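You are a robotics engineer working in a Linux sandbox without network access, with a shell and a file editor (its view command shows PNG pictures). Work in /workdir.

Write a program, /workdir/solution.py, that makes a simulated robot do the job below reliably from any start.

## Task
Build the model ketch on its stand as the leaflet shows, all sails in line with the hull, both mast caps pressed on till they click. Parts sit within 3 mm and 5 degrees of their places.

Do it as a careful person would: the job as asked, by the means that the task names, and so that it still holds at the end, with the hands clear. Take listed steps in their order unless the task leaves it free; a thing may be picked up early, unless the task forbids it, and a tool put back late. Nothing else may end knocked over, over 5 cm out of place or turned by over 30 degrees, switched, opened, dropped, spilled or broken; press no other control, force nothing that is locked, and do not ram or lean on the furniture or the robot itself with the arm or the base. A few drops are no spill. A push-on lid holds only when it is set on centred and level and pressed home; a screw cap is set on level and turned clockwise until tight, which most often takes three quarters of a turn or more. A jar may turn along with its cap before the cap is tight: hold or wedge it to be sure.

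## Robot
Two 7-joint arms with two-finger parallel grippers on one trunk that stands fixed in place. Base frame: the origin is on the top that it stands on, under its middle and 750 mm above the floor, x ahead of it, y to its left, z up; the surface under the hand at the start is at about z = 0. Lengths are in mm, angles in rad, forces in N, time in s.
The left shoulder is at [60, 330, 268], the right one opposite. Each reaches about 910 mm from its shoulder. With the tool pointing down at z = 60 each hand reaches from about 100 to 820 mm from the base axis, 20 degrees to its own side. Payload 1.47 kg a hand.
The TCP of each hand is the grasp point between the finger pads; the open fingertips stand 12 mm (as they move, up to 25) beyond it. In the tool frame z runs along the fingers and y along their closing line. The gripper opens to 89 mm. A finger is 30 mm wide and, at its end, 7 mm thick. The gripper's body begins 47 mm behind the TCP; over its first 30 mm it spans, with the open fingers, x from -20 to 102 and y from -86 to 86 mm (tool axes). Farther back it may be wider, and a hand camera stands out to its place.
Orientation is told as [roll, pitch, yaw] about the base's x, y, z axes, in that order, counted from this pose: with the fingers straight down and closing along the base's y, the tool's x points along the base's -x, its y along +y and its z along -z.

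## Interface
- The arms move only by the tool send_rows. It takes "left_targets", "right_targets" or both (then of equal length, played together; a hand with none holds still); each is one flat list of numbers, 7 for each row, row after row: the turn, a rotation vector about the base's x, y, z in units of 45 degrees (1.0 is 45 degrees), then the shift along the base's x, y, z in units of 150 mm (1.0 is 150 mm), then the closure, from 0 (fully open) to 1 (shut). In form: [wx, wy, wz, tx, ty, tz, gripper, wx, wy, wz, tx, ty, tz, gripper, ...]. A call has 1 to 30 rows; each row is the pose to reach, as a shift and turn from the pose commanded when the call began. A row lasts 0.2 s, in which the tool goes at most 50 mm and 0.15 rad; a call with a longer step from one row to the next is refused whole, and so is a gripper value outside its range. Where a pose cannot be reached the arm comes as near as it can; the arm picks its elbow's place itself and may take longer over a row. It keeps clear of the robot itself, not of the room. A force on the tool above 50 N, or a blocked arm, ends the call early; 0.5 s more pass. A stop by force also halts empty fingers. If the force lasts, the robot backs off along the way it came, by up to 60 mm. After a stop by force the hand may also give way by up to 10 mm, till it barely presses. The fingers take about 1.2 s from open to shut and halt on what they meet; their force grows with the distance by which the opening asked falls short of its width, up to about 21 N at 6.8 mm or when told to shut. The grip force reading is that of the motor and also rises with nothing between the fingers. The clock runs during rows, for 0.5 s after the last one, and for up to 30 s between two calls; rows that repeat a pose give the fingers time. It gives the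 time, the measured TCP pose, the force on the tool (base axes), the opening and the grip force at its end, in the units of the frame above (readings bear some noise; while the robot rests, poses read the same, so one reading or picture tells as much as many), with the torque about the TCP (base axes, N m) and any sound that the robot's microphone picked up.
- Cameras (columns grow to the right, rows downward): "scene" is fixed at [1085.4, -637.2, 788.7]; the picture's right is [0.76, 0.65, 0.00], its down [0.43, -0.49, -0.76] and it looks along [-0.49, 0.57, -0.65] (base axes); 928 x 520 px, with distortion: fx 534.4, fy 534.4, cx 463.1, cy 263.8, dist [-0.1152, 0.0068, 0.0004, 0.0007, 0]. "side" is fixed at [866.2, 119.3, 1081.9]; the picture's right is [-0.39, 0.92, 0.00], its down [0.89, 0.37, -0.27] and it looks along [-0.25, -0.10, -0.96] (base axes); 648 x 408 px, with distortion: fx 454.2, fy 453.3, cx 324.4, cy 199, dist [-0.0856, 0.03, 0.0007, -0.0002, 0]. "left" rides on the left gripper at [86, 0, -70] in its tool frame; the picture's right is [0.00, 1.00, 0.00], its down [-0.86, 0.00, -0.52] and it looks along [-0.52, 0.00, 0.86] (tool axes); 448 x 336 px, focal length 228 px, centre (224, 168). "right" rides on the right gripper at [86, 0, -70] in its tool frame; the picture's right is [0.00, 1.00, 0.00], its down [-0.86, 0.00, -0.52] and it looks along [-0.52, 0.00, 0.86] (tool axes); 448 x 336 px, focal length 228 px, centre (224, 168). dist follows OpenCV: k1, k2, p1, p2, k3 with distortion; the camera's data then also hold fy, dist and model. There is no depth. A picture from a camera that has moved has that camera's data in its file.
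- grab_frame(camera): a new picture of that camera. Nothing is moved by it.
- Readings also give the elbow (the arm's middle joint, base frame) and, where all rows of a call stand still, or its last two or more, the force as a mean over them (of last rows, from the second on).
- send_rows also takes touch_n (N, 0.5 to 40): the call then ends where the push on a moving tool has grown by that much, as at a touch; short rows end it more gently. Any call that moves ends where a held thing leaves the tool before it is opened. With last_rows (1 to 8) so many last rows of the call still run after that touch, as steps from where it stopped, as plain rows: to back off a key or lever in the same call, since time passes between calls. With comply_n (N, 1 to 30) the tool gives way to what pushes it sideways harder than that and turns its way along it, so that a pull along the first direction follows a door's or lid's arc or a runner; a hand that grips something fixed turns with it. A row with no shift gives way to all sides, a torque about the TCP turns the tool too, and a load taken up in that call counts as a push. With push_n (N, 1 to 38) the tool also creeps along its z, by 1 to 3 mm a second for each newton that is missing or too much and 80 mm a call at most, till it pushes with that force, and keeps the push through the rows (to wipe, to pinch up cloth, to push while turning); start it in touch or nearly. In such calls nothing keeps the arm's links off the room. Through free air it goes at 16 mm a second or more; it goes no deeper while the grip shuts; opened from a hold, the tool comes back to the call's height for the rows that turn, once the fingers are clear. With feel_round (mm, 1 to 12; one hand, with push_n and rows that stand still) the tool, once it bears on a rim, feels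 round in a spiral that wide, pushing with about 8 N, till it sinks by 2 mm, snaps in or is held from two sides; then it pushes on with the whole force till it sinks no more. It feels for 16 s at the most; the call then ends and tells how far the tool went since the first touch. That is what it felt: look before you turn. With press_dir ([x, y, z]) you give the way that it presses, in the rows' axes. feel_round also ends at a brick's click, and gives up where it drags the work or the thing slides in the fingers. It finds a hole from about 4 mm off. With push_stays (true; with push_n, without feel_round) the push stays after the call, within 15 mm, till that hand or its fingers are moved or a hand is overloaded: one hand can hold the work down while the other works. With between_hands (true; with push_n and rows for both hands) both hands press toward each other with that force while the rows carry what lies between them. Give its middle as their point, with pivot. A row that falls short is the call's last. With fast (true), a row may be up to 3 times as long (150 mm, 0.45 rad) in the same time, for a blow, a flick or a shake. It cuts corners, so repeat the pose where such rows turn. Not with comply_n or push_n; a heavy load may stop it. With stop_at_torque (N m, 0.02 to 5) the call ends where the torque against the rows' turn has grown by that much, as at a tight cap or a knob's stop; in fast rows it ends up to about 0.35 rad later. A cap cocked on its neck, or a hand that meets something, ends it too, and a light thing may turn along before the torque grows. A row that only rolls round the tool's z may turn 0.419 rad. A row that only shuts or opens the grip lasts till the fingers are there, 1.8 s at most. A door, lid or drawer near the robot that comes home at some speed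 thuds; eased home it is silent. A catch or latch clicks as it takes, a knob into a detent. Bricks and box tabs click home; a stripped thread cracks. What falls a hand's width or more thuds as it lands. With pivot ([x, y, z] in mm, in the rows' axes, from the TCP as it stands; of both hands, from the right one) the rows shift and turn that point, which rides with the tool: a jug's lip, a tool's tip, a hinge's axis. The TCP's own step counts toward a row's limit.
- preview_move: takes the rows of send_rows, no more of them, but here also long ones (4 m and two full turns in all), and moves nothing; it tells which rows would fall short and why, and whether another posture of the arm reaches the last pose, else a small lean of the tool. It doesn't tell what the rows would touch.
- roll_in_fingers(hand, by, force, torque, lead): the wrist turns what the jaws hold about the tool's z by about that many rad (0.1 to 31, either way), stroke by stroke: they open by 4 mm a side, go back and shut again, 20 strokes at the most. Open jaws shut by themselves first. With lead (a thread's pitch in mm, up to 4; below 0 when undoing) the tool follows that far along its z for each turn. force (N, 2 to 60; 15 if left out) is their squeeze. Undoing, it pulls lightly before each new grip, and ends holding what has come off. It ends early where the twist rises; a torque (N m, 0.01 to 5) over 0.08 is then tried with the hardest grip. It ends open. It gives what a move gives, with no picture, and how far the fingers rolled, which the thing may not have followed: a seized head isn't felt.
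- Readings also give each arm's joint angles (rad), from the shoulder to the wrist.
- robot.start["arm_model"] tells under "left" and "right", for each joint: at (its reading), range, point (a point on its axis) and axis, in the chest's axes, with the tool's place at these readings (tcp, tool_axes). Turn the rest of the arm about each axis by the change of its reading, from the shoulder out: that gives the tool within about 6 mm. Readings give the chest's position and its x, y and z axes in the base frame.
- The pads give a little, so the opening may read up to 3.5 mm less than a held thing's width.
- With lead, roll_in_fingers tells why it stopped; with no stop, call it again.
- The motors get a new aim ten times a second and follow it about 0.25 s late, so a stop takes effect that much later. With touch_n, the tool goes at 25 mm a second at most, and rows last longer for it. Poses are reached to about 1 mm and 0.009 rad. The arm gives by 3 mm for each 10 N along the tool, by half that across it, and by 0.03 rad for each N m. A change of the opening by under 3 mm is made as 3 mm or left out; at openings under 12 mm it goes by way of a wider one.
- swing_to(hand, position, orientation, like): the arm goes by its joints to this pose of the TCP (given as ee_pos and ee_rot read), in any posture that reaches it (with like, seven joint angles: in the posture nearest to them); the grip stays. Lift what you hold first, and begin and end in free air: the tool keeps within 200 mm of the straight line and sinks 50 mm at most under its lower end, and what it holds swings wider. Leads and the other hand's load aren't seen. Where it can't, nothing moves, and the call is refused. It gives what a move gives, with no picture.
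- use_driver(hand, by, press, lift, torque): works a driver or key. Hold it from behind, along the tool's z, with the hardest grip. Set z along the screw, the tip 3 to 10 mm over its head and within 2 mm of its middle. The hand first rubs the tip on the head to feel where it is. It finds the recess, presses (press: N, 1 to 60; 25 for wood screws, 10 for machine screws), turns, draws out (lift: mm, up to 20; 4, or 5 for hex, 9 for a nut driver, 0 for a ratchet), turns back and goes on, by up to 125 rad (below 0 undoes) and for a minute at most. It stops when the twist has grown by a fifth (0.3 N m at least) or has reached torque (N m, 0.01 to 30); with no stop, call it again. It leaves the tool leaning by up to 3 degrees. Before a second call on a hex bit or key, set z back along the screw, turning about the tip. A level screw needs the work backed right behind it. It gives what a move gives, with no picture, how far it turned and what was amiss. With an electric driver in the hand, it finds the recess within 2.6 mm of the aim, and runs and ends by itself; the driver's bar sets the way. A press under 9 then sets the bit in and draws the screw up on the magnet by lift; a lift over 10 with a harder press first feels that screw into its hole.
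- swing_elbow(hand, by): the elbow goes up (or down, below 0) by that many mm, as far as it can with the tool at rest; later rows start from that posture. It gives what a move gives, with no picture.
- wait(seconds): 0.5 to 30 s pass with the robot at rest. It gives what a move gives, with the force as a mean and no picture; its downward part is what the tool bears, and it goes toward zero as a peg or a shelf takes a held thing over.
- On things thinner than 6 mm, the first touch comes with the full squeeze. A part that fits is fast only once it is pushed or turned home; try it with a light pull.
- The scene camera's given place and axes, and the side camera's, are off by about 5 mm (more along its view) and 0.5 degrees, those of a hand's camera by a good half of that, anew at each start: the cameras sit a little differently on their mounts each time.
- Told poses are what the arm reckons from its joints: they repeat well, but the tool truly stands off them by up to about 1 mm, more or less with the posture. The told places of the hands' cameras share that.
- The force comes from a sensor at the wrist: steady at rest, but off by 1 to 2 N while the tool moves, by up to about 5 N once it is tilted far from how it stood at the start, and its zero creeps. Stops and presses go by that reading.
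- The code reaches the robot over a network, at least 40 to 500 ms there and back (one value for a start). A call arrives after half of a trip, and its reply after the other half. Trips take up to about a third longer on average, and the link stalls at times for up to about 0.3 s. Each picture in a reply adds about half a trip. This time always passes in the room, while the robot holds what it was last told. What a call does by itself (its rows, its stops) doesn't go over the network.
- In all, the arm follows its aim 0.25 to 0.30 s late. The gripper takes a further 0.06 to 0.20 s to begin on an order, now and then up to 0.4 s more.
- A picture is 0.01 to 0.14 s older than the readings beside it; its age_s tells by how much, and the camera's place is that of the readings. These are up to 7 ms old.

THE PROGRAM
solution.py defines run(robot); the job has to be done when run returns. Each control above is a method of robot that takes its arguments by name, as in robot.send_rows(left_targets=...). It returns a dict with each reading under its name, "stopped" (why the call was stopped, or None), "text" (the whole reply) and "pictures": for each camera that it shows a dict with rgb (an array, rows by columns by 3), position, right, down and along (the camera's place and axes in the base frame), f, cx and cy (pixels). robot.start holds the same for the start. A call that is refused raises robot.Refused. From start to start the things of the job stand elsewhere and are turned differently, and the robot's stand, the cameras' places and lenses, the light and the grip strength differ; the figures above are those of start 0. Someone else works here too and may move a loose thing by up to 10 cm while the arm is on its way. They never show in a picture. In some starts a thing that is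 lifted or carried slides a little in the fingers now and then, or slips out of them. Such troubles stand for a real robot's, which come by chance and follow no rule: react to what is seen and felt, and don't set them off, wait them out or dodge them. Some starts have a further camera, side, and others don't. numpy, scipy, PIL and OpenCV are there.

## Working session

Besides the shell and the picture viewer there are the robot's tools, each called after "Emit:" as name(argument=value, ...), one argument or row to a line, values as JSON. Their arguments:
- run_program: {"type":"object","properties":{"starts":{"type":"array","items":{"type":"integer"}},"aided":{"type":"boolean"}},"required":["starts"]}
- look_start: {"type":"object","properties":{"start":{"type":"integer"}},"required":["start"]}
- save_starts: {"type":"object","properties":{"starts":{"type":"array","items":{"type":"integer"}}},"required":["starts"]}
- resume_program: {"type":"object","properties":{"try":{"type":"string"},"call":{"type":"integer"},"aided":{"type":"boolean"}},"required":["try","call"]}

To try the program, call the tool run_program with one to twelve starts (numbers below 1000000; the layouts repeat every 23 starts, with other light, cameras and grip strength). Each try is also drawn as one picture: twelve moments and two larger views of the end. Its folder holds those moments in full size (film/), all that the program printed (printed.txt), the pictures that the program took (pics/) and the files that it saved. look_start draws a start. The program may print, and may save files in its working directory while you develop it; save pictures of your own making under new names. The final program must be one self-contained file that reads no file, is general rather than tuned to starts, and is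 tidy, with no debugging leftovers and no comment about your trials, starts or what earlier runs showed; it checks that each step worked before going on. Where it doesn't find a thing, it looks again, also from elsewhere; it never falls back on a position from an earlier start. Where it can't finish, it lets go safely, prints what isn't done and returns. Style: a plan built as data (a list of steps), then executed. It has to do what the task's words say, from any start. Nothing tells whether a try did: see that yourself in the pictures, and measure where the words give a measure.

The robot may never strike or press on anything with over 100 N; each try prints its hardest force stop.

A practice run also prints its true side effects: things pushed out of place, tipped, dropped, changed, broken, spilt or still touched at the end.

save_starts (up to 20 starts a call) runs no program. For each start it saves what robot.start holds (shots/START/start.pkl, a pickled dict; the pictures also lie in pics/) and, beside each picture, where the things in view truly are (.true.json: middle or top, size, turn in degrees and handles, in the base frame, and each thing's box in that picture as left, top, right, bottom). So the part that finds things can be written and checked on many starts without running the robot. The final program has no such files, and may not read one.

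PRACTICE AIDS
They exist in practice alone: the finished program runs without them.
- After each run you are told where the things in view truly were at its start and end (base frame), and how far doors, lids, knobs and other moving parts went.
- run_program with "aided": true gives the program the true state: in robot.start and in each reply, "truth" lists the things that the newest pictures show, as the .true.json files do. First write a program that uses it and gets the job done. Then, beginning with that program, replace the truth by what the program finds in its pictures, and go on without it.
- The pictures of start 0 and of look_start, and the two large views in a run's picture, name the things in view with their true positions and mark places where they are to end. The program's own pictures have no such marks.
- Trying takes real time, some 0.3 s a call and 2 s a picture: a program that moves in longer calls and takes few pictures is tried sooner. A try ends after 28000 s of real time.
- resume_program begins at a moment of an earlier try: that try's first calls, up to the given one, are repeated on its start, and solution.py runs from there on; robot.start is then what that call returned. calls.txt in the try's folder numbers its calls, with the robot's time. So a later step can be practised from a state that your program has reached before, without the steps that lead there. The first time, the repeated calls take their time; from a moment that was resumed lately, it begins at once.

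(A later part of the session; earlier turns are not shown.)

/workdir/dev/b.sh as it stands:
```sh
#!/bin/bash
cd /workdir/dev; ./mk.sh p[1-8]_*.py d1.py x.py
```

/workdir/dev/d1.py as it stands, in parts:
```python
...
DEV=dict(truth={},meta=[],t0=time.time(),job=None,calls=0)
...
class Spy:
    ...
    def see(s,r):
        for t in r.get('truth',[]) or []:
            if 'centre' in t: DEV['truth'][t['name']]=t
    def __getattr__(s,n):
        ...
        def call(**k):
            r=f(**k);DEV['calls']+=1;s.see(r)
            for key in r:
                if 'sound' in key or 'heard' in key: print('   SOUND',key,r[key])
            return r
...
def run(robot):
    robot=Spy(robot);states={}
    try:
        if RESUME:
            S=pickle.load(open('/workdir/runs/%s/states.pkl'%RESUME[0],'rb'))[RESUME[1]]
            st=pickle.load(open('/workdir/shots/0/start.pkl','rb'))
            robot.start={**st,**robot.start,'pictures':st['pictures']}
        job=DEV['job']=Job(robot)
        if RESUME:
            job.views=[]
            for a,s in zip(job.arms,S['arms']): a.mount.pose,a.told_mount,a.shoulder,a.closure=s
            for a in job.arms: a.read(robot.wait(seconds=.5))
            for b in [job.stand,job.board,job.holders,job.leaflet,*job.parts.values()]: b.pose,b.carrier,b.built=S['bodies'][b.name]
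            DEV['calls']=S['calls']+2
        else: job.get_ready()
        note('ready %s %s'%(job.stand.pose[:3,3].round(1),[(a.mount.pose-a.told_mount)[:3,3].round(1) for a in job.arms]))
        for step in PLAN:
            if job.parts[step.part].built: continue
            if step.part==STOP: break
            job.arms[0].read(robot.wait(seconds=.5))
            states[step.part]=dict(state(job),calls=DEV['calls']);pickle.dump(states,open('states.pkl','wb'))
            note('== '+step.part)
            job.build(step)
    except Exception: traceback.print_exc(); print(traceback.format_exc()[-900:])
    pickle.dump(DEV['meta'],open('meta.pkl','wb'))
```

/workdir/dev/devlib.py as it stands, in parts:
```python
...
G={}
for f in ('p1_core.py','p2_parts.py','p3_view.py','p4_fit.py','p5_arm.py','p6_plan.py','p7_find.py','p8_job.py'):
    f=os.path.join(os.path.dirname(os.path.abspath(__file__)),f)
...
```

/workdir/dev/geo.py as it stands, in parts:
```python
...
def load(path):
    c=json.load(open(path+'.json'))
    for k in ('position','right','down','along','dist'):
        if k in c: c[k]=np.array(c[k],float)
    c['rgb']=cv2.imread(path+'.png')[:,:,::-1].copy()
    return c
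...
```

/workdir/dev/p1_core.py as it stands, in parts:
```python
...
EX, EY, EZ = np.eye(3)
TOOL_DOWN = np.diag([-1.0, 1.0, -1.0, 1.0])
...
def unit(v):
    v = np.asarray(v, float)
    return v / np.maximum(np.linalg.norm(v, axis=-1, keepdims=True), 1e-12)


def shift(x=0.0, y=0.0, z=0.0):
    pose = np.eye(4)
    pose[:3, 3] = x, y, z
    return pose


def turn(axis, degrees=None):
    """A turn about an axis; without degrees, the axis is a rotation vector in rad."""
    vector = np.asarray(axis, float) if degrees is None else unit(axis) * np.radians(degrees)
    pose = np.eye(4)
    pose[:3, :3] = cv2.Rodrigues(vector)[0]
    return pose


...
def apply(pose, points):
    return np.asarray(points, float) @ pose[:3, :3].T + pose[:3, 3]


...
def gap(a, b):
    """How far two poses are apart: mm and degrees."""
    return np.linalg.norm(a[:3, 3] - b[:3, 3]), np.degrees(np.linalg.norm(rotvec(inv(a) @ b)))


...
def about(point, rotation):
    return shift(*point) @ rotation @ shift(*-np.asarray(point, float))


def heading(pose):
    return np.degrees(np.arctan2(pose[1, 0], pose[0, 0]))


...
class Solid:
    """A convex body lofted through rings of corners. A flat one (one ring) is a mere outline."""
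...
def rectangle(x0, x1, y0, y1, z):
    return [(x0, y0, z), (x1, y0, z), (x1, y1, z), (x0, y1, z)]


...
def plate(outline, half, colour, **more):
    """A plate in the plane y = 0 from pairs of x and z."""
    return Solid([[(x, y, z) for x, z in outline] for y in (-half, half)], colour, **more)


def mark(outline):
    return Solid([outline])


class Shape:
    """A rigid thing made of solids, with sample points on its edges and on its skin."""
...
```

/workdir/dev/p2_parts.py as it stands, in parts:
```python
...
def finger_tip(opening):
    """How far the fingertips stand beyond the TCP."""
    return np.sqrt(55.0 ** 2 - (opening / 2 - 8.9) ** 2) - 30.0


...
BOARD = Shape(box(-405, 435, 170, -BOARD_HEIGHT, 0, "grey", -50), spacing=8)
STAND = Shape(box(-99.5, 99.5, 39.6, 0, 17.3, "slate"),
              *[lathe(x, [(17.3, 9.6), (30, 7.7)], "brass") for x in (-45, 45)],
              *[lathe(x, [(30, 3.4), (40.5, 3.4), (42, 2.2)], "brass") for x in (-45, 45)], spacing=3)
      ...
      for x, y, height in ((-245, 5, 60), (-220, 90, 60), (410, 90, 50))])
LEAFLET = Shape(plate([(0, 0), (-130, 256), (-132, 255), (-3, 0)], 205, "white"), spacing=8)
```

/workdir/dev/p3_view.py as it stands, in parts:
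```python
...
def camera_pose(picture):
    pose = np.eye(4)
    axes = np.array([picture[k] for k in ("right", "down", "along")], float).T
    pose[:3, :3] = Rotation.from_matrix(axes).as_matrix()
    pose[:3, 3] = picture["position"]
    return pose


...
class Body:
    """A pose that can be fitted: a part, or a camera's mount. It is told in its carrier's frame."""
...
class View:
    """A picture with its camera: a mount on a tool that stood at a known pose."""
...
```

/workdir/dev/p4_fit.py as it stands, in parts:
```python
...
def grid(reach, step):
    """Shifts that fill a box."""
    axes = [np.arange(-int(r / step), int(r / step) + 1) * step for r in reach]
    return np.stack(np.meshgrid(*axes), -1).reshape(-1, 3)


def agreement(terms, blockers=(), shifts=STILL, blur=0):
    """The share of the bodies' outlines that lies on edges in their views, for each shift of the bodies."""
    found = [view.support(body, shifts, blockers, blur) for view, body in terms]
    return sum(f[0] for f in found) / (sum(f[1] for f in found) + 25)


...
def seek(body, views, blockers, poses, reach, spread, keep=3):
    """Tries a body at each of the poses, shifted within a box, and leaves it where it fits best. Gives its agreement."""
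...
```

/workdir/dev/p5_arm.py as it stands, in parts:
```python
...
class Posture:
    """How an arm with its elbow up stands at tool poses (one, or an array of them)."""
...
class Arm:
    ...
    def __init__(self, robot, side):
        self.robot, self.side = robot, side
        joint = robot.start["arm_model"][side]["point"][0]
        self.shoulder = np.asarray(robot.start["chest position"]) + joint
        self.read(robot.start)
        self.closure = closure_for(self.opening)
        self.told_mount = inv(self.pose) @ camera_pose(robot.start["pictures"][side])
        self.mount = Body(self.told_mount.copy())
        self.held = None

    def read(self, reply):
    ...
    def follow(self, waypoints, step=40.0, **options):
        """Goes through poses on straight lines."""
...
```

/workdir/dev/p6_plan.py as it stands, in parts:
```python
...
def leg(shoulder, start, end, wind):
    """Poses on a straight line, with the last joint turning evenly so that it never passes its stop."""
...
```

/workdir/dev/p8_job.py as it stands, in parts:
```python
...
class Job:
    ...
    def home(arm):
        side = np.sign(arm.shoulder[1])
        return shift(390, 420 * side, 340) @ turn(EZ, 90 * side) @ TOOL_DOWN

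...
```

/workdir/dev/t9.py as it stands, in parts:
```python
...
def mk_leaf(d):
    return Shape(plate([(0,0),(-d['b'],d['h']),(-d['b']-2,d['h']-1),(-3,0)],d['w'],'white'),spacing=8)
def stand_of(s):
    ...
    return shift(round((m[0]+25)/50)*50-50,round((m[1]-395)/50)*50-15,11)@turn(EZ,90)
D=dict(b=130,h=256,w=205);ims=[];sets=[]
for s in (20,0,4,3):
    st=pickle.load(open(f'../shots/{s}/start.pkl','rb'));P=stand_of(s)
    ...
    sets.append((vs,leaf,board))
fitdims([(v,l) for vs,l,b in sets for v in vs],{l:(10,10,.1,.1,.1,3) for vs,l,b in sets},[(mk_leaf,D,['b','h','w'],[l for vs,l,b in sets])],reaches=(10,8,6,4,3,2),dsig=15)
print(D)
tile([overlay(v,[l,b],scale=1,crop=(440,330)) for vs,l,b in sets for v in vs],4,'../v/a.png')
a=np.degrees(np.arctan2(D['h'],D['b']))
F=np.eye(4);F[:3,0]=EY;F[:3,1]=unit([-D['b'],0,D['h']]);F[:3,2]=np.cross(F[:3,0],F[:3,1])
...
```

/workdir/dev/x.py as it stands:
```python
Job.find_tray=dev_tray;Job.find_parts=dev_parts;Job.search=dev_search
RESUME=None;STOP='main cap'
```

View /workdir/v/a.png

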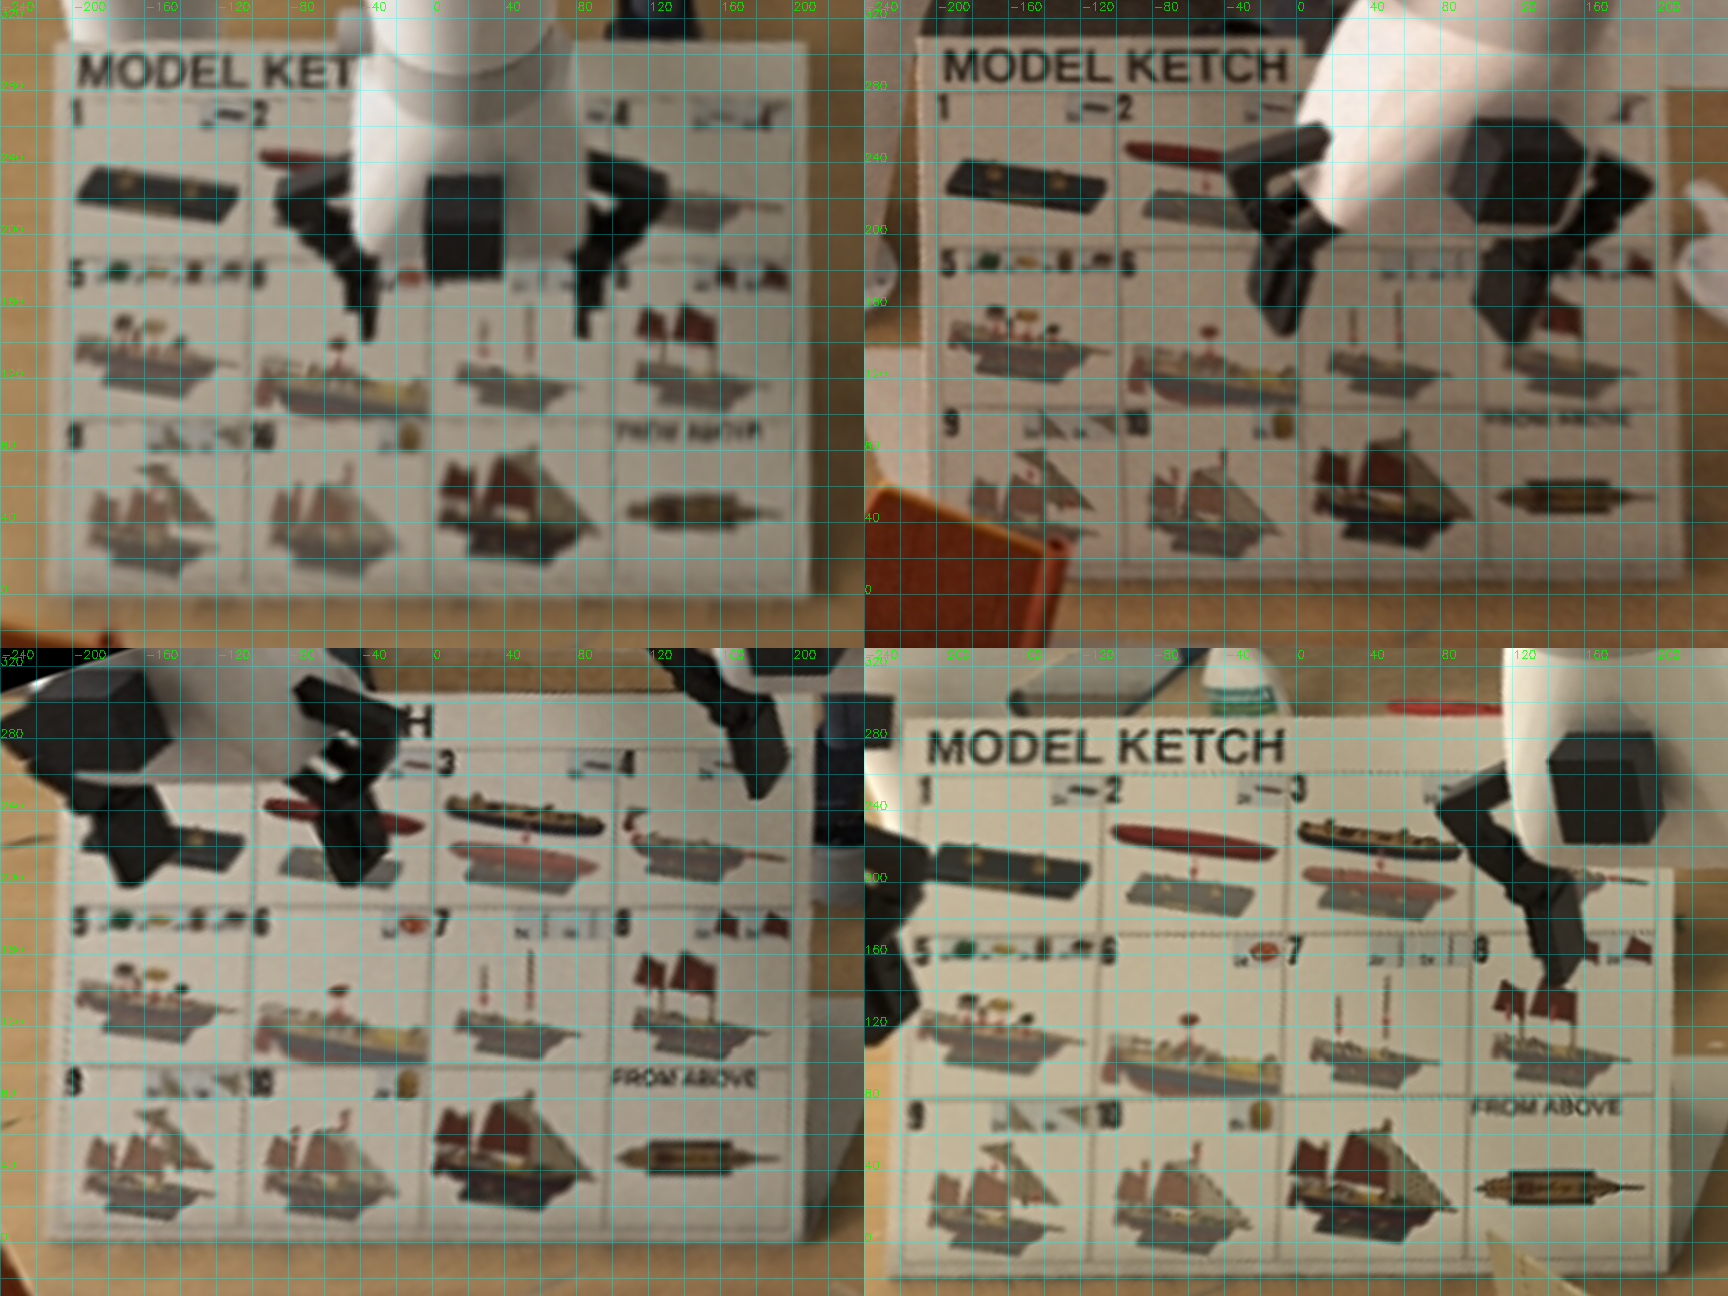

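```bash
cd /workdir/dev; python - <<'E'
s=open('t9.py').read()
s=s[:s.index('a=np.degrees(np.arctan2')]
s=s.replace('''    return Shape(plate([(0,0),(-d['b'],d['h']),(-d['b']-2,d['h']-1),(-3,0)],d['w'],'white'),spacing=8)''',
'''    T=turn(EY,d['a'])
    sheet=Solid([apply(T,rectangle(-d['l'],0,-d['w'],d['w'],z)) for z in (-3,0)],'white')
    cells=[mark(apply(T,rectangle(-d['m']-d['c']*(i+1),-d['m']-d['c']*i,d['g']*j,d['g']*(j+1),.1))) for i in range(3) for j in range(-2,2) if (i+j)%2]
    return Shape(sheet,*cells,spacing=8)''').replace("D=dict(b=130,h=256,w=205)","D=dict(a=65,l=300,w=210,m=8,c=88,g=100)").replace("['b','h','w']","['a','l','w','m','c','g']").replace("reaches=(10,8,6,4,3,2),dsig=15","reaches=(4,4,3,3,2),dsig=5").replace('(20,0,4,3)','(20,0,4,3,5,8,16,21)')
s=s.replace("crop=(440,330)) for vs,l,b in sets for v in vs]","crop=(440,330)) for vs,l,b in sets for v in vs[:1]]")
open('t9.py','w').write(s)
E
python t9.py
```

```text
20 0.27697561540093385 [-182.5   -72.19  -10.97] 0.05666666298146478
0 0.2632759376519082 [-183.67  -42.63  -10.95] 1.9127119506400456
4 0.26047490458158196 [-164.36   41.55  -10.95] -0.1375317241336864
3 0.30275936007402754 [-184.45  -16.78  -10.94] -0.4079058857954544
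5 0.26477784520173825 [-179.88   35.54  -10.97] 3.637060232490299
8 0.2177645093517821 [-165.13   98.99  -10.99] -1.9448665604463522
16 0.2152907364195681 [-200.38  -28.82  -10.85] 0.2986626287375723
21 0.31164326172640117 [-183.15   68.23  -10.92] -3.4431957622074685
median miss 0.73
  leaf [ 324.76 -137.45    0.17] head -0.18 ch [ 7.    0.03  0.01 -0.01 -0.11 -0.24]
  leaf [ 321.94 -106.27    0.13] head 2.34 ch [ 5.55  0.34  0.03  0.23 -0.04  0.42]
  leaf [292.27 -72.84   0.17] head 0.14 ch [ 6.4   0.41  0.01 -0.05 -0.1   0.28]
  leaf [ 373.69 -182.88    0.2 ] head -0.82 ch [ 7.87 -0.69  0.01  0.02 -0.12 -0.41]
  leaf [476.61 -79.07  -0.06] head 3.75 ch [ 6.66  0.34 -0.01 -0.03  0.07  0.11]
  leaf [289.72 -15.7   -0.3 ] head -1.50 ch [ 5.43 -0.42 -0.02  0.1   0.25  0.45]
  leaf [306.42 -93.57   0.11] head 0.07 ch [ 6.9   0.4   0.01  0.05  0.04 -0.23]
  leaf [370.4  -47.02   0.2 ] head -3.00 ch [ 3.34 -0.7   0.03 -0.02 -0.08  0.44]
  a=63.17, l=303.07, w=210.38, m=10.88, c=87.58, g=100.21
{'a': 63.16844369034141, 'l': 303.0710179860487, 'w': 210.3764530168764, 'm': 10.88397834981432, 'c': 87.57643400925839, 'g': 100.20954676571907}
```

View /workdir/v/a.png

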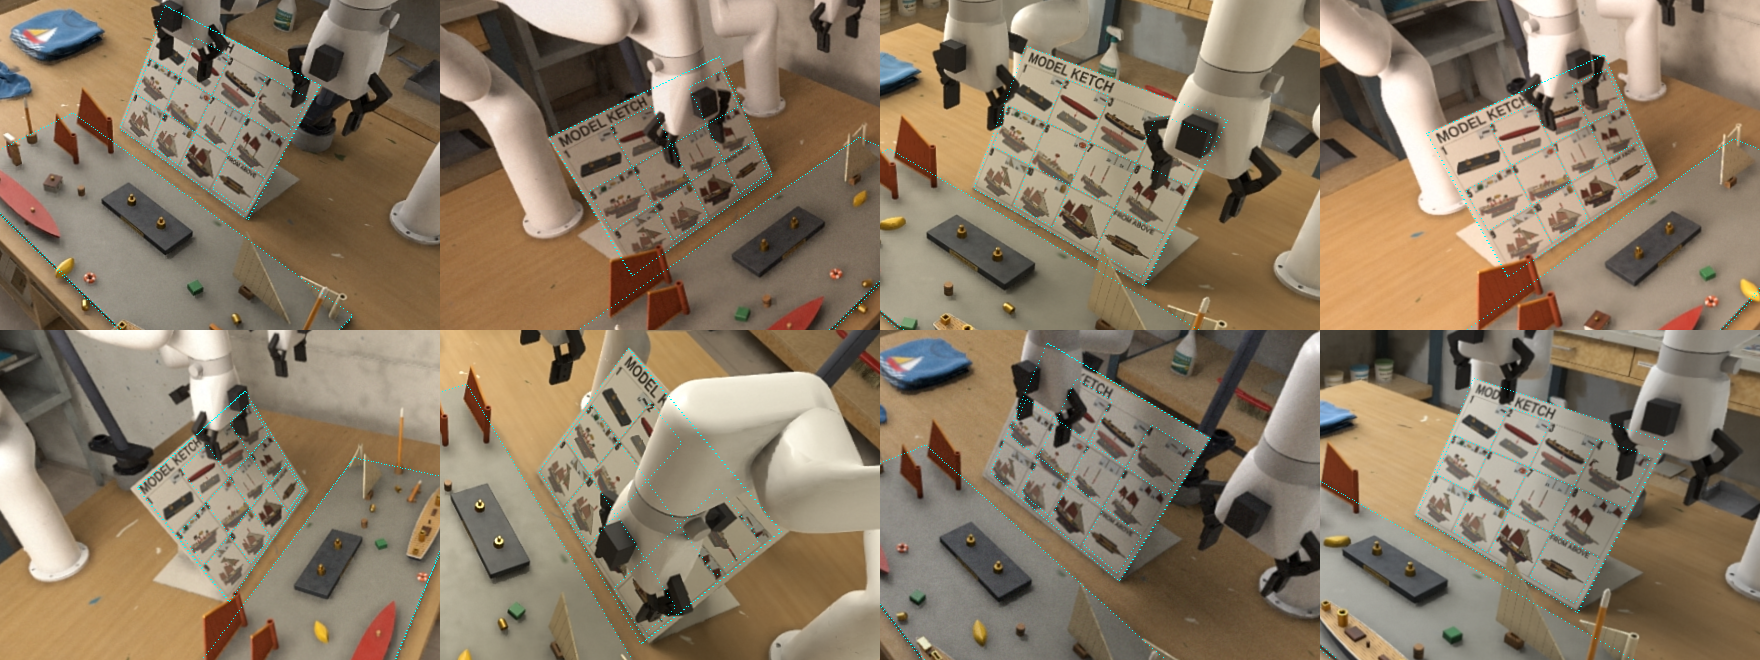

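```bash
cd /workdir/dev; cat mk.sh; python - <<'E'
s=open('d1.py').read()
s=s.replace("r=f(**k);DEV['calls']+=1;s.see(r)","r=f(**k);DEV['calls']+=1;s.see(r)\n            DEV.setdefault('log',[]).append((n,{a:b for a,b in k.items() if 'targets' not in a},{a:b for a,b in r.items() if a not in ('pictures','truth')}))")
s=s.replace("pickle.dump(DEV['meta'],open('meta.pkl','wb'))","pickle.dump(DEV['meta'],open('meta.pkl','wb'));pickle.dump(DEV['log'],open('calls.pkl','wb'))")
open('d1.py','w').write(s)
import pickle
S=pickle.load(open('../runs/011_start20/states.pkl','rb'));print({k:v['calls'] for k,v in S.items()})
E
echo "RESUME=('011_start20','blue hull');STOP='rudder'" > x.py; ./b.sh
```

```text
#!/bin/bash
cd /workdir/dev; cat "$@" > ../solution.py; python3 -m py_compile ../solution.py
{'red hull': 34, 'blue hull': 63}
```

Emit:
resume_program(
  try="011_start20",
  call=63,
  aided=true,
)

```text
start 20: the program ran to its end; ended at 142 s after 4 calls; force stops 0; side effects: boat leaflet is still touched; picture: runs/012_start20/film.png
truly, at the start (base frame, mm): red lower hull middle [675.0, -280.0, 28.0], turned 90.0 degrees; blue upper hull middle [706.0, 261.0, 34.0], turned 97.0 degrees; rudder middle [600.0, -402.0, 49.0], turned 90.0 degrees; bowsprit middle [600.0, 259.0, 25.0], turned -88.0 degrees; deck cabin middle [584.0, -279.0, 25.0], turned -152.0 degrees; lifebuoy middle [689.0, -22.0, 15.0], turned -144.0 degrees; water cask middle [552.0, -219.0, 21.0], turned -170.0 degrees; dinghy middle [710.0, -74.0, 19.0], turned 11.0 degrees; fore hatch middle [555.0, 132.0, 18.0], turned -103.0 degrees; long mast middle [525.0, 345.0, 109.0], turned 90.0 degrees; short mast middle [525.0, -445.0, 71.0], turned 90.0 degrees; large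 sail middle [410.0, -346.0, 75.0], turned 90.0 degrees; topsail middle [410.0, 306.0, 42.0], turned 90.0 degrees; small sail middle [495.0, -349.0, 63.0], turned 90.0 degrees; foresail middle [490.0, 238.0, 84.0], turned 90.0 degrees; mast cap middle [734.0, 19.0, 8.0], turned 56.0 degrees
truly, at the end (base frame, mm): red lower hull middle [500.0, -60.0, 58.0], turned 90.0 degrees; blue upper hull middle [706.0, 261.0, 34.0], turned 97.0 degrees; rudder middle [600.0, -402.0, 49.0], turned 90.0 degrees; bowsprit middle [600.0, 259.0, 25.0], turned -65.0 degrees; deck cabin middle [584.0, -279.0, 25.0], turned -152.0 degrees; lifebuoy middle [689.0, -22.0, 15.0], turned -144.0 degrees; water cask middle [552.0, -219.0, 21.0], turned -170.0 degrees; dinghy middle [710.0, -74.0, 19.0], turned 11.0 degrees; fore hatch middle [555.0, 132.0, 18.0], turned -103.0 degrees; long mast middle [525.0, 345.0, 109.0], turned 90.0 degrees; short mast middle [525.0, -445.0, 71.0], turned 90.0 degrees; large sail middle [410.0, -346.0, 75.0], turned 90.0 degrees; topsail middle [410.0, 306.0, 42.0], turned 90.0 degrees; small sail middle [495.0, -349.0, 62.0], turned 90.0 degrees; foresail middle [490.0, 239.0, 84.0], turned 90.0 degrees; mast cap middle [734.0, 19.0, 8.0], turned 56.0 degrees
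[61 c65 v0] ready [499.9 -65.6   8.6] [array([-1.6,  1.4,  3.1]), array([1. , 2.3, 1.5])]
[62 c66 v0] == blue hull
Traceback (most recent call last):
  File "solution.py", line 1344, in run
    job.build(step)
    ~~~~~~~~~^^^^^^
  File "solution.py", line 1260, in build
    views = self.locate(part)
  File "solution.py", line 1155, in locate
    views = self.inspect(part)
  File "solution.py", line 1112, in inspect
    views.append(self.look_at(body, 135 + 0.8 * body.shape.radius, views, arms))
                 ~~~~~~~~~~~~^^^^^^^^^^^^^^^^^^^^^^^^^^^^^^^^^^^^^^^^^^^^^^^^^^
  File "solution.py", line 1106, in look_at
    self.move(arm, pose, 80)
    ~~~~~~~~~^^^^^^^^^^^^^^^
  File "solution.py", line 1066, in move
    self.travel(arm, goal, opening)
    ~~~~~~~~~~~^^^^^^^^^^^^^^^^^^^^
  File "solution.py", line 1079, in travel
    raise Setback(f"stopped on the way: {stopped}")
<run_path>.Setback: stopped on the way: stopped in row 8 (right hand): the arm was blocked (upper arm on something outside); the commanded pose is now the measured one
olution.py", line 1344, in run
    job.build(step)
    ~~~~~~~~~^^^^^^
  File "solution.py", line 1260, in build
    views = self.locate(part)
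  File "solution.py", line 1155, in locate
    views = self.inspect(part)
  File "solution.py", line 1112, in inspect
    views.append(self.look_at(body, 135 + 0.8 * body.shape.radius, views, arms))
                 ~~~~~~~~~~~~^^^^^^^^^^^^^^^^^^^^^^^^^^^^^^^^^^^^^^^^^^^^^^^^^^
  File "solution.py", line 1106, in look_at
    self.move(arm, pose, 80)
    ~~~~~~~~~^^^^^^^^^^^^^^^
  File "solution.py", line 1066, in move
    self.travel(arm, goal, opening)
    ~~~~~~~~~~~^^^^^^^^^^^^^^^^^^^^
  File "solution.py", line 1079, in travel
    raise Setback(f"stopped on the way: {stopped}")
<run_path>.Setback: stopped on the way: stopped in row 8 (right hand): the arm was blocked (upper arm on something outside); the commanded pose is now the measured one
```

```bash
cd /workdir/dev; cat >> devlib.py <<'E'
def fk_points(model,q,chest=(0,0,268)):
    P=np.array(model['point'],float);A=np.array(model['axis'],float);P=np.r_[P,[model['tcp']]]
    for j in range(7):
        T=about(P[j],turn(A[j]*(q[j]-model['at'][j])+1e-12))
        P[j+1:]=apply(T,P[j+1:]);A[j+1:]=A[j+1:]@T[:3,:3].T
    return P+chest,A
def reply_pose(r,side):
    T=shift(*r[side+'_ee_pos']);T[:3,:3]=Rotation.from_euler('xyz',r[side+'_ee_rot']).as_matrix();return T@TOOL_DOWN
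E
python - <<'E'
from devlib import *
C=pickle.load(open('../runs/012_start20/calls.pkl','rb'))
st=pickle.load(open('../shots/20/start.pkl','rb'))
edge=np.linspace((188,-347,270),(188,73,270),200)
for n,k,r in C[-2:]:
    P,A=fk_points(st['arm_model']['right'],r['right_joint angles']);T=reply_pose(r,'right');po=Posture(np.array([60,-330,268.]),T)
    print(r['right_joint angles'],r['right_ee_pos'],r['right_ee_rot'],'elbow',r['right_elbow'],'model',po.elbow,po.span,po.roll,po.bend);print(P)
    for a,b in ((P[1],P[2]),(P[1],P[3]),(P[3],P[4])):
        s=((edge-a)@(b-a)/((b-a)@(b-a))).clip(0,1);d=np.linalg.norm(edge-a-s[:,None]*(b-a),axis=1);print(d.min(),s[d.argmin()],edge[d.argmin()])
print(C[-1][2]['text'][:600])
E
```

```text
[2.709, -0.913, -1.655, 1.656, -0.922, 1.457, 0.106] [521.9, -21.5, 202.6] [0.003, -0.004, -2.093] elbow [295.0, -380.8, 443.9] model [ 174.97 -252.93  531.57] 513.1998205743921 0.2845731318894259 63.881736943678334
[[  60.   -330.    268.  ]
 [  60.   -330.    268.  ]
 [ 270.48 -427.18  447.17]
 [ 294.83 -380.86  443.73]
 [ 491.    -89.63  449.88]
 [ 491.    -89.63  449.88]
 [ 521.85  -20.67  352.54]
 [ 522.16  -21.58  202.74]]
83.14616732947823 0.33723912248094673 [ 188. -347.  270.]
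75.09542711166581 0.3529289684229526 [ 188. -347.  270.]
206.74174224548807 0.0 [ 188. -347.  270.]
[3.028, -1.23, -1.803, 1.33, -1.272, 0.789, 0.073] [645.5, 160.1, 188.5] [0.059, 0.653, -2.002] elbow [344.0, -310.9, 354.0] model [ 239.76 -187.99  458.12] 569.6813998052992 29.4146303334329 26.95962324588468
[[  60.   -330.    268.  ]
 [  60.   -330.    268.  ]
 [ 334.35 -361.29  365.98]
 [ 344.16 -311.03  354.65]
 [ 549.83  -26.81  338.88]
 [ 549.83  -26.81  338.88]
 [ 599.7    81.5   307.8 ]
 [ 645.52  160.46  189.03]]
41.16732415438266 0.415996248436573 [ 188.   -342.78  270.  ]
35.42658844755273 0.4141945648267307 [ 188.   -321.67  270.  ]
177.62604932094072 0.0 [ 188.   -311.12  270.  ]
time: 141.6
left_ee_pos: [389.4, 420.0, 340.0]
left_ee_rot: [0.0, 0.002, 1.575]
left_ft_force: [-0.2, 0.0, 0.0]
left_torque: [-0.01, -0.03, 0.01]
left_opening: 80.0
left_grip_force: 0.0
left_joint angles: [1.012, -0.846, -0.813, 2.114, -0.576, 1.669, -1.23]
left_elbow: [-11.0, 516.0, 488.9]
right_ee_pos: [645.5, 160.1, 188.5]
right_ee_rot: [0.059, 0.653, -2.002]
right_ft_force: [-1.1, -1.0, -0.5]
right_torque: [0.15, -0.16, -0.06]
right_opening: 80.0
right_grip_force: 0.1
right_joint angles: [3.028, -1.23, -1.803, 1.33, -1.272, 0.789, 0.073]
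right_elbow: [344.0, -310.9, 354.0]
right hand out o
```

```bash
cd /workdir/dev; cat > x.py <<'E'
def run(robot):
    robot=Spy(robot);job=DEV['job']=Job(robot);arm=job.arms[1]
    def sw(arm):
        po=Posture(arm.shoulder,arm.pose);ax=unit(po.wrist-arm.shoulder);e=arm.elbow-arm.shoulder;e=e-ax*(e@ax);up=unit(EZ-ax*ax[2])
        return 'swivel %.0f sag %.0f q %s t %.1f'%(np.degrees(np.arctan2(np.cross(up,e)@ax,up@e)),po.elbow[2]-arm.elbow[2],np.round(arm.reply['right_joint angles'],2),arm.reply['time'])
    job.arms[0].follow(leg(job.arms[0].shoulder,job.arms[0].pose,job.home(job.arms[0]),job.arms[0].wind)[0])
    arm.follow([shift(z=60)@arm.pose]);print(sw(arm))
    for x,y,z,yaw,pitch in ((390,-420,340,-90,0),(550,-100,330,-90,0),(550,-100,330,-200,0),(550,-100,330,0,0),(500,50,330,-90,0),(600,-400,330,-180,20),(550,0,330,-120,20),(390,-420,340,-90,0)):
        pose=shift(x,y,z)@turn(EZ,yaw)@turn(EY,pitch)@TOOL_DOWN
        poses=leg(arm.shoulder,arm.pose,pose,arm.wind)[0];poses=poses[1:-1:2]+poses[-1:]
        print('to',x,y,yaw,pitch,len(poses))
        for k in range(0,len(poses),6):
            s=arm.follow(poses[k:k+6]);print('   ',sw(arm),s or '')
        before=arm.pose
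        try:
            arm.read(robot.swing_elbow(hand='right',by=150));print('  up',sw(arm),np.round(gap(before,arm.pose),1),arm.reply['stopped'],arm.reply['text'].split('right_elbow')[-1][20:200].replace('\n',' '))
        except robot.Refused as e: print('  refused',e)
        arm.follow([arm.pose]*5);print('  rest',sw(arm))
E
./b.sh
```

```text
(no output)
```

Emit:
run_program(
  starts=[20],
)

```text
start 20: the program ran to its end; ended at 68 s after 42 calls; force stops 0; side effects: none; picture: runs/013_start20/film.png
truly, at the start (base frame, mm): red lower hull middle [675.0, -280.0, 28.0], turned 90.0 degrees; blue upper hull middle [706.0, 261.0, 34.0], turned 97.0 degrees; rudder middle [600.0, -402.0, 49.0], turned 90.0 degrees; bowsprit middle [600.0, 259.0, 25.0], turned -88.0 degrees; deck cabin middle [584.0, -279.0, 25.0], turned -152.0 degrees; lifebuoy middle [689.0, -22.0, 15.0], turned -144.0 degrees; water cask middle [552.0, -219.0, 21.0], turned -170.0 degrees; dinghy middle [710.0, -74.0, 19.0], turned 11.0 degrees; fore hatch middle [555.0, 132.0, 18.0], turned -103.0 degrees; long mast middle [525.0, 345.0, 109.0], turned 90.0 degrees; short mast middle [525.0, -445.0, 71.0], turned 90.0 degrees; large sail middle [410.0, -346.0, 75.0], turned 90.0 degrees; topsail middle [410.0, 306.0, 42.0], turned 90.0 degrees; small sail middle [495.0, -349.0, 63.0], turned 90.0 degrees; foresail middle [490.0, 238.0, 84.0], turned 90.0 degrees; mast cap middle [734.0, 19.0, 8.0], turned 56.0 degrees
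truly, at the end (base frame, mm): red lower hull middle [675.0, -280.0, 28.0], turned 90.0 degrees; blue upper hull middle [706.0, 261.0, 34.0], turned 97.0 degrees; rudder middle [600.0, -402.0, 49.0], turned 90.0 degrees; bowsprit middle [600.0, 259.0, 25.0], turned -88.0 degrees; deck cabin middle [584.0, -279.0, 25.0], turned -152.0 degrees; lifebuoy middle [689.0, -22.0, 15.0], turned -144.0 degrees; water cask middle [552.0, -219.0, 21.0], turned -170.0 degrees; dinghy middle [710.0, -74.0, 19.0], turned 11.0 degrees; fore hatch middle [555.0, 132.0, 18.0], turned -103.0 degrees; long mast middle [525.0, 345.0, 109.0], turned 90.0 degrees; short mast middle [525.0, -445.0, 71.0], turned 90.0 degrees; large sail middle [410.0, -346.0, 75.0], turned 90.0 degrees; topsail middle [410.0, 306.0, 42.0], turned 90.0 degrees; small sail middle [495.0, -349.0, 63.0], turned 90.0 degrees; foresail middle [490.0, 238.0, 84.0], turned 90.0 degrees; mast cap middle [734.0, 19.0, 8.0], turned 56.0 degrees
 1.44 -2.66] t 37.3 [0.1 0.1] None 2.0] right hand out of reach, approached as far as the arm can: row 1 chest position: [0.1, -0.1, 268.1] chest axes: [[1.0, 0.0, 0.0], [0.0, 1.0, 0.0], [0.0, 0.0, 1.0]]
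  rest swivel 5 sag 1 q [ 0.19  0.23  0.3   1.48 -0.06  1.44 -2.66] t 39.0
to 500 50 -90 0 16
    swivel 5 sag 1 q [ 0.32  0.27  0.28  1.42 -0.08  1.46 -1.94] t 40.8 
    swivel 6 sag 0 q [ 0.46  0.34  0.26  1.32 -0.08  1.5  -1.22] t 42.6 
    swivel 6 sag 0 q [ 0.54  0.38  0.23  1.26 -0.09  1.5  -0.81] t 44.0 
  up swivel 6 sag 1 q [ 0.54  0.38  0.23  1.26 -0.09  1.5  -0.81] t 44.9 [0.2 0.1] None 1.0] right hand out of reach, approached as far as the arm can: row 1 chest position: [0.1, -0.1, 268.1] chest axes: [[1.0, 0.0, 0.0], [0.0, 1.0, 0.0], [0.0, 0.0, 1.0]]
  rest swivel 6 sag 1 q [ 0.54  0.38  0.23  1.26 -0.09  1.5  -0.81] t 46.6
to 600 -400 -180 20 14
    swivel -0 sag -0 q [ 0.32  0.    0.05  1.78 -0.05  1.21 -0.55] t 48.4 
    swivel 1 sag 0 q [ 0.11 -0.07 -0.14  1.92 -0.    0.98 -0.24] t 50.6 
    swivel 1 sag 0 q [ 0.05 -0.05 -0.19  1.92  0.05  0.92 -0.17] t 51.8 
  up swivel 1 sag 0 q [ 0.05 -0.05 -0.2   1.92  0.05  0.92 -0.17] t 52.8 [0.5 0.2] None .9] right hand out of reach, approached as far as the arm can: row 1 chest position: [0.1, -0.1, 268.1] chest axes: [[1.0, 0.0, 0.0], [0.0, 1.0, 0.0], [0.0, 0.0, 1.0]]
  rest swivel 1 sag 0 q [ 0.05 -0.05 -0.2   1.92  0.05  0.92 -0.17] t 54.4
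to 550 0 -120 20 12
    swivel -0 sag 0 q [ 0.24 -0.05 -0.01  1.89  0.1   1.01 -0.38] t 56.2 
    swivel 1 sag -0 q [ 0.39  0.14  0.16  1.69  0.18  1.02 -0.58] t 58.0 
  up swivel 1 sag 0 q [ 0.39  0.14  0.16  1.69  0.18  1.01 -0.58] t 58.9 [0.3 0.1] None 1.0] right hand out of reach, approached as far as the arm can: row 1 chest position: [0.1, -0.1, 268.1] chest axes: [[1.0, 0.0, 0.0], [0.0, 1.0, 0.0], [0.0, 0.0, 1.0]]
  rest swivel 1 sag 0 q [ 0.39  0.14  0.16  1.69  0.18  1.01 -0.58] t 60.6
to 390 -420 -90 0 13
    swivel 1 sag 0 q [ 0.3  -0.27 -0.07  2.05  0.13  1.23 -1.18] t 62.4 
    swivel 11 sag 3 q [ 0.17 -0.48 -0.29  2.16 -0.13  1.45 -1.64] t 64.2 
    swivel 13 sag 4 q [ 0.15 -0.49 -0.32  2.15 -0.14  1.46 -1.69] t 65.0 
  up swivel 13 sag 4 q [ 0.15 -0.49 -0.32  2.15 -0.15  1.46 -1.69] t 66.0 [0.4 0. ] None 0.0] right hand out of reach, approached as far as the arm can: row 1 chest position: [0.1, -0.1, 268.1] chest axes: [[1.0, 0.0, 0.0], [0.0, 1.0, 0.0], [0.0, 0.0, 1.0]]
  rest swivel 13 sag 4 q [ 0.15 -0.49 -0.32  2.15 -0.15  1.46 -1.69] t 67.6
```

```bash
cd /workdir; cut -c1-110 runs/013_start20/printed.txt | head -32
```

```text
swivel 4 sag 0 q [ 0.83 -0.29 -0.17  1.92 -0.05  1.51 -2.47] t 6.8
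to 390 -420 -90 0 13
    swivel 11 sag 3 q [ 0.59 -0.5  -0.26  2.12 -0.12  1.51 -2.08] t 8.7 
    swivel 16 sag 7 q [ 0.31 -0.53 -0.38  2.17 -0.19  1.48 -1.69] t 10.5 
    swivel 16 sag 6 q [ 0.27 -0.52 -0.4   2.16 -0.2   1.46 -1.63] t 11.3 
  up swivel 9 sag 2 q [ 0.05 -0.48 -0.24  2.16 -0.11  1.45 -1.72] t 12.5 [0.3 0.2] None 1.1] right hand out of
  rest swivel 9 sag 2 q [ 0.05 -0.48 -0.24  2.16 -0.11  1.45 -1.72] t 14.1
to 550 -100 -90 0 10
    swivel -0 sag 0 q [ 0.23 -0.14  0.01  1.89 -0.    1.39 -1.42] t 15.9 
    swivel 2 sag 1 q [ 0.34  0.22  0.12  1.47 -0.02  1.45 -1.11] t 17.3 
  up swivel 2 sag 1 q [ 0.34  0.22  0.12  1.47 -0.02  1.45 -1.11] t 18.3 [0.3 0.2] None 1.9] right hand out of
  rest swivel 2 sag 1 q [ 0.34  0.22  0.12  1.47 -0.02  1.45 -1.11] t 19.9
to 550 -100 -200 0 16
    swivel 1 sag -0 q [ 0.38  0.23  0.06  1.47 -0.01  1.45 -0.4 ] t 21.7 
    swivel 0 sag -0 q [ 0.43  0.22  0.01  1.48 -0.    1.44  0.3 ] t 23.5 
    swivel -1 sag 1 q [ 0.46  0.22 -0.03  1.48  0.01  1.44  0.79] t 25.0 
  up swivel -1 sag 1 q [ 0.46  0.22 -0.03  1.48  0.01  1.44  0.78] t 25.9 [0.1 0.2] None 1.8] right hand out o
  rest swivel -1 sag 1 q [ 0.46  0.22 -0.03  1.48  0.01  1.44  0.78] t 27.5
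to 550 -100 0 0 29
    swivel 0 sag 0 q [ 0.4   0.22  0.04  1.47 -0.01  1.45  0.07] t 29.3 
    swivel 2 sag 0 q [ 0.35  0.22  0.11  1.47 -0.02  1.45 -0.64] t 31.1 
    swivel 3 sag 0 q [ 0.29  0.22  0.17  1.48 -0.04  1.44 -1.35] t 33.0 
    swivel 4 sag -0 q [ 0.24  0.23  0.24  1.47 -0.05  1.46 -2.06] t 34.8 
    swivel 5 sag 1 q [ 0.19  0.23  0.3   1.47 -0.06  1.44 -2.66] t 36.4 
  up swivel 5 sag 1 q [ 0.19  0.23  0.3   1.48 -0.06  1.44 -2.66] t 37.3 [0.1 0.1] None 2.0] right hand out of
  rest swivel 5 sag 1 q [ 0.19  0.23  0.3   1.48 -0.06  1.44 -2.66] t 39.0
to 500 50 -90 0 16
    swivel 5 sag 1 q [ 0.32  0.27  0.28  1.42 -0.08  1.46 -1.94] t 40.8 
    swivel 6 sag 0 q [ 0.46  0.34  0.26  1.32 -0.08  1.5  -1.22] t 42.6 
    swivel 6 sag 0 q [ 0.54  0.38  0.23  1.26 -0.09  1.5  -0.81] t 44.0 
  up swivel 6 sag 1 q [ 0.54  0.38  0.23  1.26 -0.09  1.5  -0.81] t 44.9 [0.2 0.1] None 1.0] right hand out of
  rest swivel 6 sag 1 q [ 0.54  0.38  0.23  1.26 -0.09  1.5  -0.81] t 46.6
```

```bash
cd /workdir/dev
python - <<'E'
s=open('p2_parts.py').read()
s=s[:s.index('LEAFLET = ')]+'''LEANING = turn(EY, 63.2)
LEAFLET = Shape(Solid([apply(LEANING, rectangle(-303, 0, -210.4, 210.4, z)) for z in (-3, 0)], "white"),
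                *[mark(apply(LEANING, rectangle(-98.5 - 87.6 * row, -10.9 - 87.6 * row, 100 * column, 100 * column + 100, 0.1)))
                  for row in range(3) for column in range(-2, 2) if (row + column) % 2], spacing=8)
'''
open('p2_parts.py','w').write(s)
E
cat > t10.py <<'E'
from devlib import *
import glob,time
def truth_of(s):
    T={}
    for f in glob.glob(f'../shots/{s}/pics/*.true.json'):
        for t in json.load(open(f))['things']: T[t['name']]=t
    return T
def stand_of(s):
    m=truth_of(s)['long mast']['centre']
    return shift(round((m[0]+25)/50)*50-50,round((m[1]-395)/50)*50-15,11)@turn(EZ,90)
TRAY=Shape(*BOARD.solids,*STAND.solids,spacing=6)
def sweep(body,views,poses,reach,step,blur,keep):
    shifts=grid(reach,step);tried=[]
    for body.pose in poses:
        sc=agreement([(v,body) for v in views],(),shifts,blur);tried.append((sc.max(),shift(*shifts[sc.argmax()])@body.pose))
    return [p for _,p in sorted(tried,key=first)[-keep:]]
if __name__=='__main__':
  for s in sorted(int(x) for x in os.listdir('../shots')):
    st=pickle.load(open(f'../shots/{s}/start.pkl','rb'));P=stand_of(s);t0=time.time()
    vs=[View(st['pictures'][c],Body(camera_pose(st['pictures'][c]))) for c in ('scene',) if c in st['pictures']]
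    tray=Body(None,TRAY)
    seeds=[shift(x,y,11)@turn(EZ,a) for x in range(400,701,100) for y in range(-250,251,100) for a in range(70,111,2)]
    best=sweep(tray,vs,seeds,(50,50,0),5,2.0,4)
    sc=seek(tray,vs,(),best,(8,8,0),(5,5,5,.5,.5,1),4)
    t1=time.time()
    leaf=Body(None,LEAFLET)
    best=sweep(leaf,vs,[tray.pose@shift(x,y,-11)@turn(EZ,a) for x in (-100,0,100) for y in (150,250) for a in range(-110,-69,2)],(50,50,0),4,1.5,4)
    sl=seek(leaf,vs,(),best,(8,8,0),(5,5,5,.5,.5,1),4)
    print(s,'%.2f'%sc,(tray.pose-P)[:3,3],'%.1f'%heading(tray.pose),'leaf %.2f'%sl,(leaf.pose-P)[:3,3],'%.1f'%heading(leaf.pose),'%.1f %.1f'%(t1-t0,time.time()-t1),flush=True)
E
python t10.py
```

```text
0 0.60 [-1.85 -0.58  6.38] 90.1 leaf 0.38 [-177.19  -43.42   -0.88] 3.1 2.0 0.6
1 0.64 [10.77 -7.74  1.46] 89.8 leaf 0.42 [-161.57   60.72   -9.71] 2.5 2.2 0.6
2 0.46 [ 7.6   6.98 -3.98] 90.1 leaf 0.42 [-150.08  -67.21   -7.4 ] -2.5 2.1 0.5
3 0.64 [ 1.58  4.37 -2.21] 90.2 leaf 0.40 [-171.06  -12.56  -14.03] -1.1 2.2 0.6
4 0.61 [-0.19 14.94  1.01] 90.2 leaf 0.43 [-160.18   46.54  -13.1 ] 0.6 2.1 0.7
5 0.67 [11.32 -0.88 -4.94] 89.6 leaf 0.41 [-155.12   29.05  -12.12] 1.6 2.1 0.6
6 0.51 [ -8.93 -16.43  -5.4 ] 90.2 leaf 0.45 [-173.46   64.42  -10.32] 4.0 2.1 0.5
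7 0.48 [-4.07  2.03  1.04] 89.8 leaf 0.54 [-157.04   59.17   -6.43] 3.0 2.0 0.6
8 0.62 [ 1.55 11.56  0.23] 90.0 leaf 0.31 [-164.88  109.51  -17.78] 1.9 2.0 0.5
9 0.49 [-7.99  1.26 -1.51] 90.2 leaf 0.11 [-306.09    1.93  -12.11] 0.9 2.0 0.6
10 0.64 [ -2.78  -2.33 -10.4 ] 90.4 leaf 0.48 [-179.28   59.55  -22.44] 1.7 2.1 0.6
11 0.57 [-5.42  8.79  2.7 ] 90.1 leaf 0.45 [-193.91  -44.37   -9.51] 9.1 2.1 0.6
12 0.62 [ 8.1  12.84  1.05] 90.1 leaf 0.50 [-163.38   46.31  -11.69] -3.8 2.1 0.6
14 0.47 [ 6.96 13.47 -1.91] 89.5 leaf 0.41 [-141.7    71.91  -17.14] -0.6 2.1 0.6
15 0.50 [ 7.72  6.46 -8.46] 90.9 leaf 0.49 [-164.66   -4.9   -16.85] 3.5 2.1 0.6
16 0.50 [-3.4  17.78 -1.13] 89.8 leaf 0.44 [-183.83  -14.5   -11.17] 2.8 2.1 0.6
17 0.65 [2.77 0.63 1.21] 89.7 leaf 0.44 [-160.97   73.07   -5.38] 1.8 2.1 0.6
18 0.56 [-3.1   8.98 -0.86] 89.8 leaf 0.50 [-190.44   -8.38  -11.39] -8.6 2.1 0.6
19 0.59 [-9.54  2.37 -0.77] 89.9 leaf 0.52 [-193.48   41.69   -6.85] -11.7 2.2 0.6
20 0.54 [ 8.62 -7.24 -0.93] 90.3 leaf 0.43 [-163.97  -83.44  -11.32] -0.3 2.4 0.6
21 0.61 [-9.32 -2.66 -2.  ] 90.0 leaf 0.47 [-192.56   61.7   -13.1 ] -2.6 2.2 0.7
22 0.53 [ 7.51  5.18 -3.02] 91.2 leaf 0.48 [-174.82   -5.54  -15.57] -2.1 2.2 0.7
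23 0.62 [-8.81 -0.06  1.76] 90.1 leaf 0.45 [-184.51  -42.16   -5.02] 3.0 2.1 0.6
24 0.57 [-18.59   4.19   1.27] 89.9 leaf 0.44 [-197.08   60.77  -12.03] 3.7 2.1 0.7
28 0.55 [ 3.22 -0.91  2.14] 90.2 leaf 0.55 [-169.08   20.23  -11.16] 2.5 2.1 0.6
29 0.58 [ 8.68 -3.19  2.38] 90.3 leaf 0.47 [-158.86   86.64   -6.4 ] 3.8 2.1 0.6
32 0.38 [10.11  3.92 -1.39] 90.6 leaf 0.09 [-288.91   -8.72  -14.8 ] -9.7 2.2 0.6
33 0.49 [-0.04 10.36  3.71] 90.1 leaf 0.51 [-178.42   55.66   -6.58] 2.1 2.1 0.6
55 0.41 [ 7.7  -0.8  -3.36] 90.2 leaf 0.16 [-159.93  112.37  -12.35] -0.6 2.1 0.5
```

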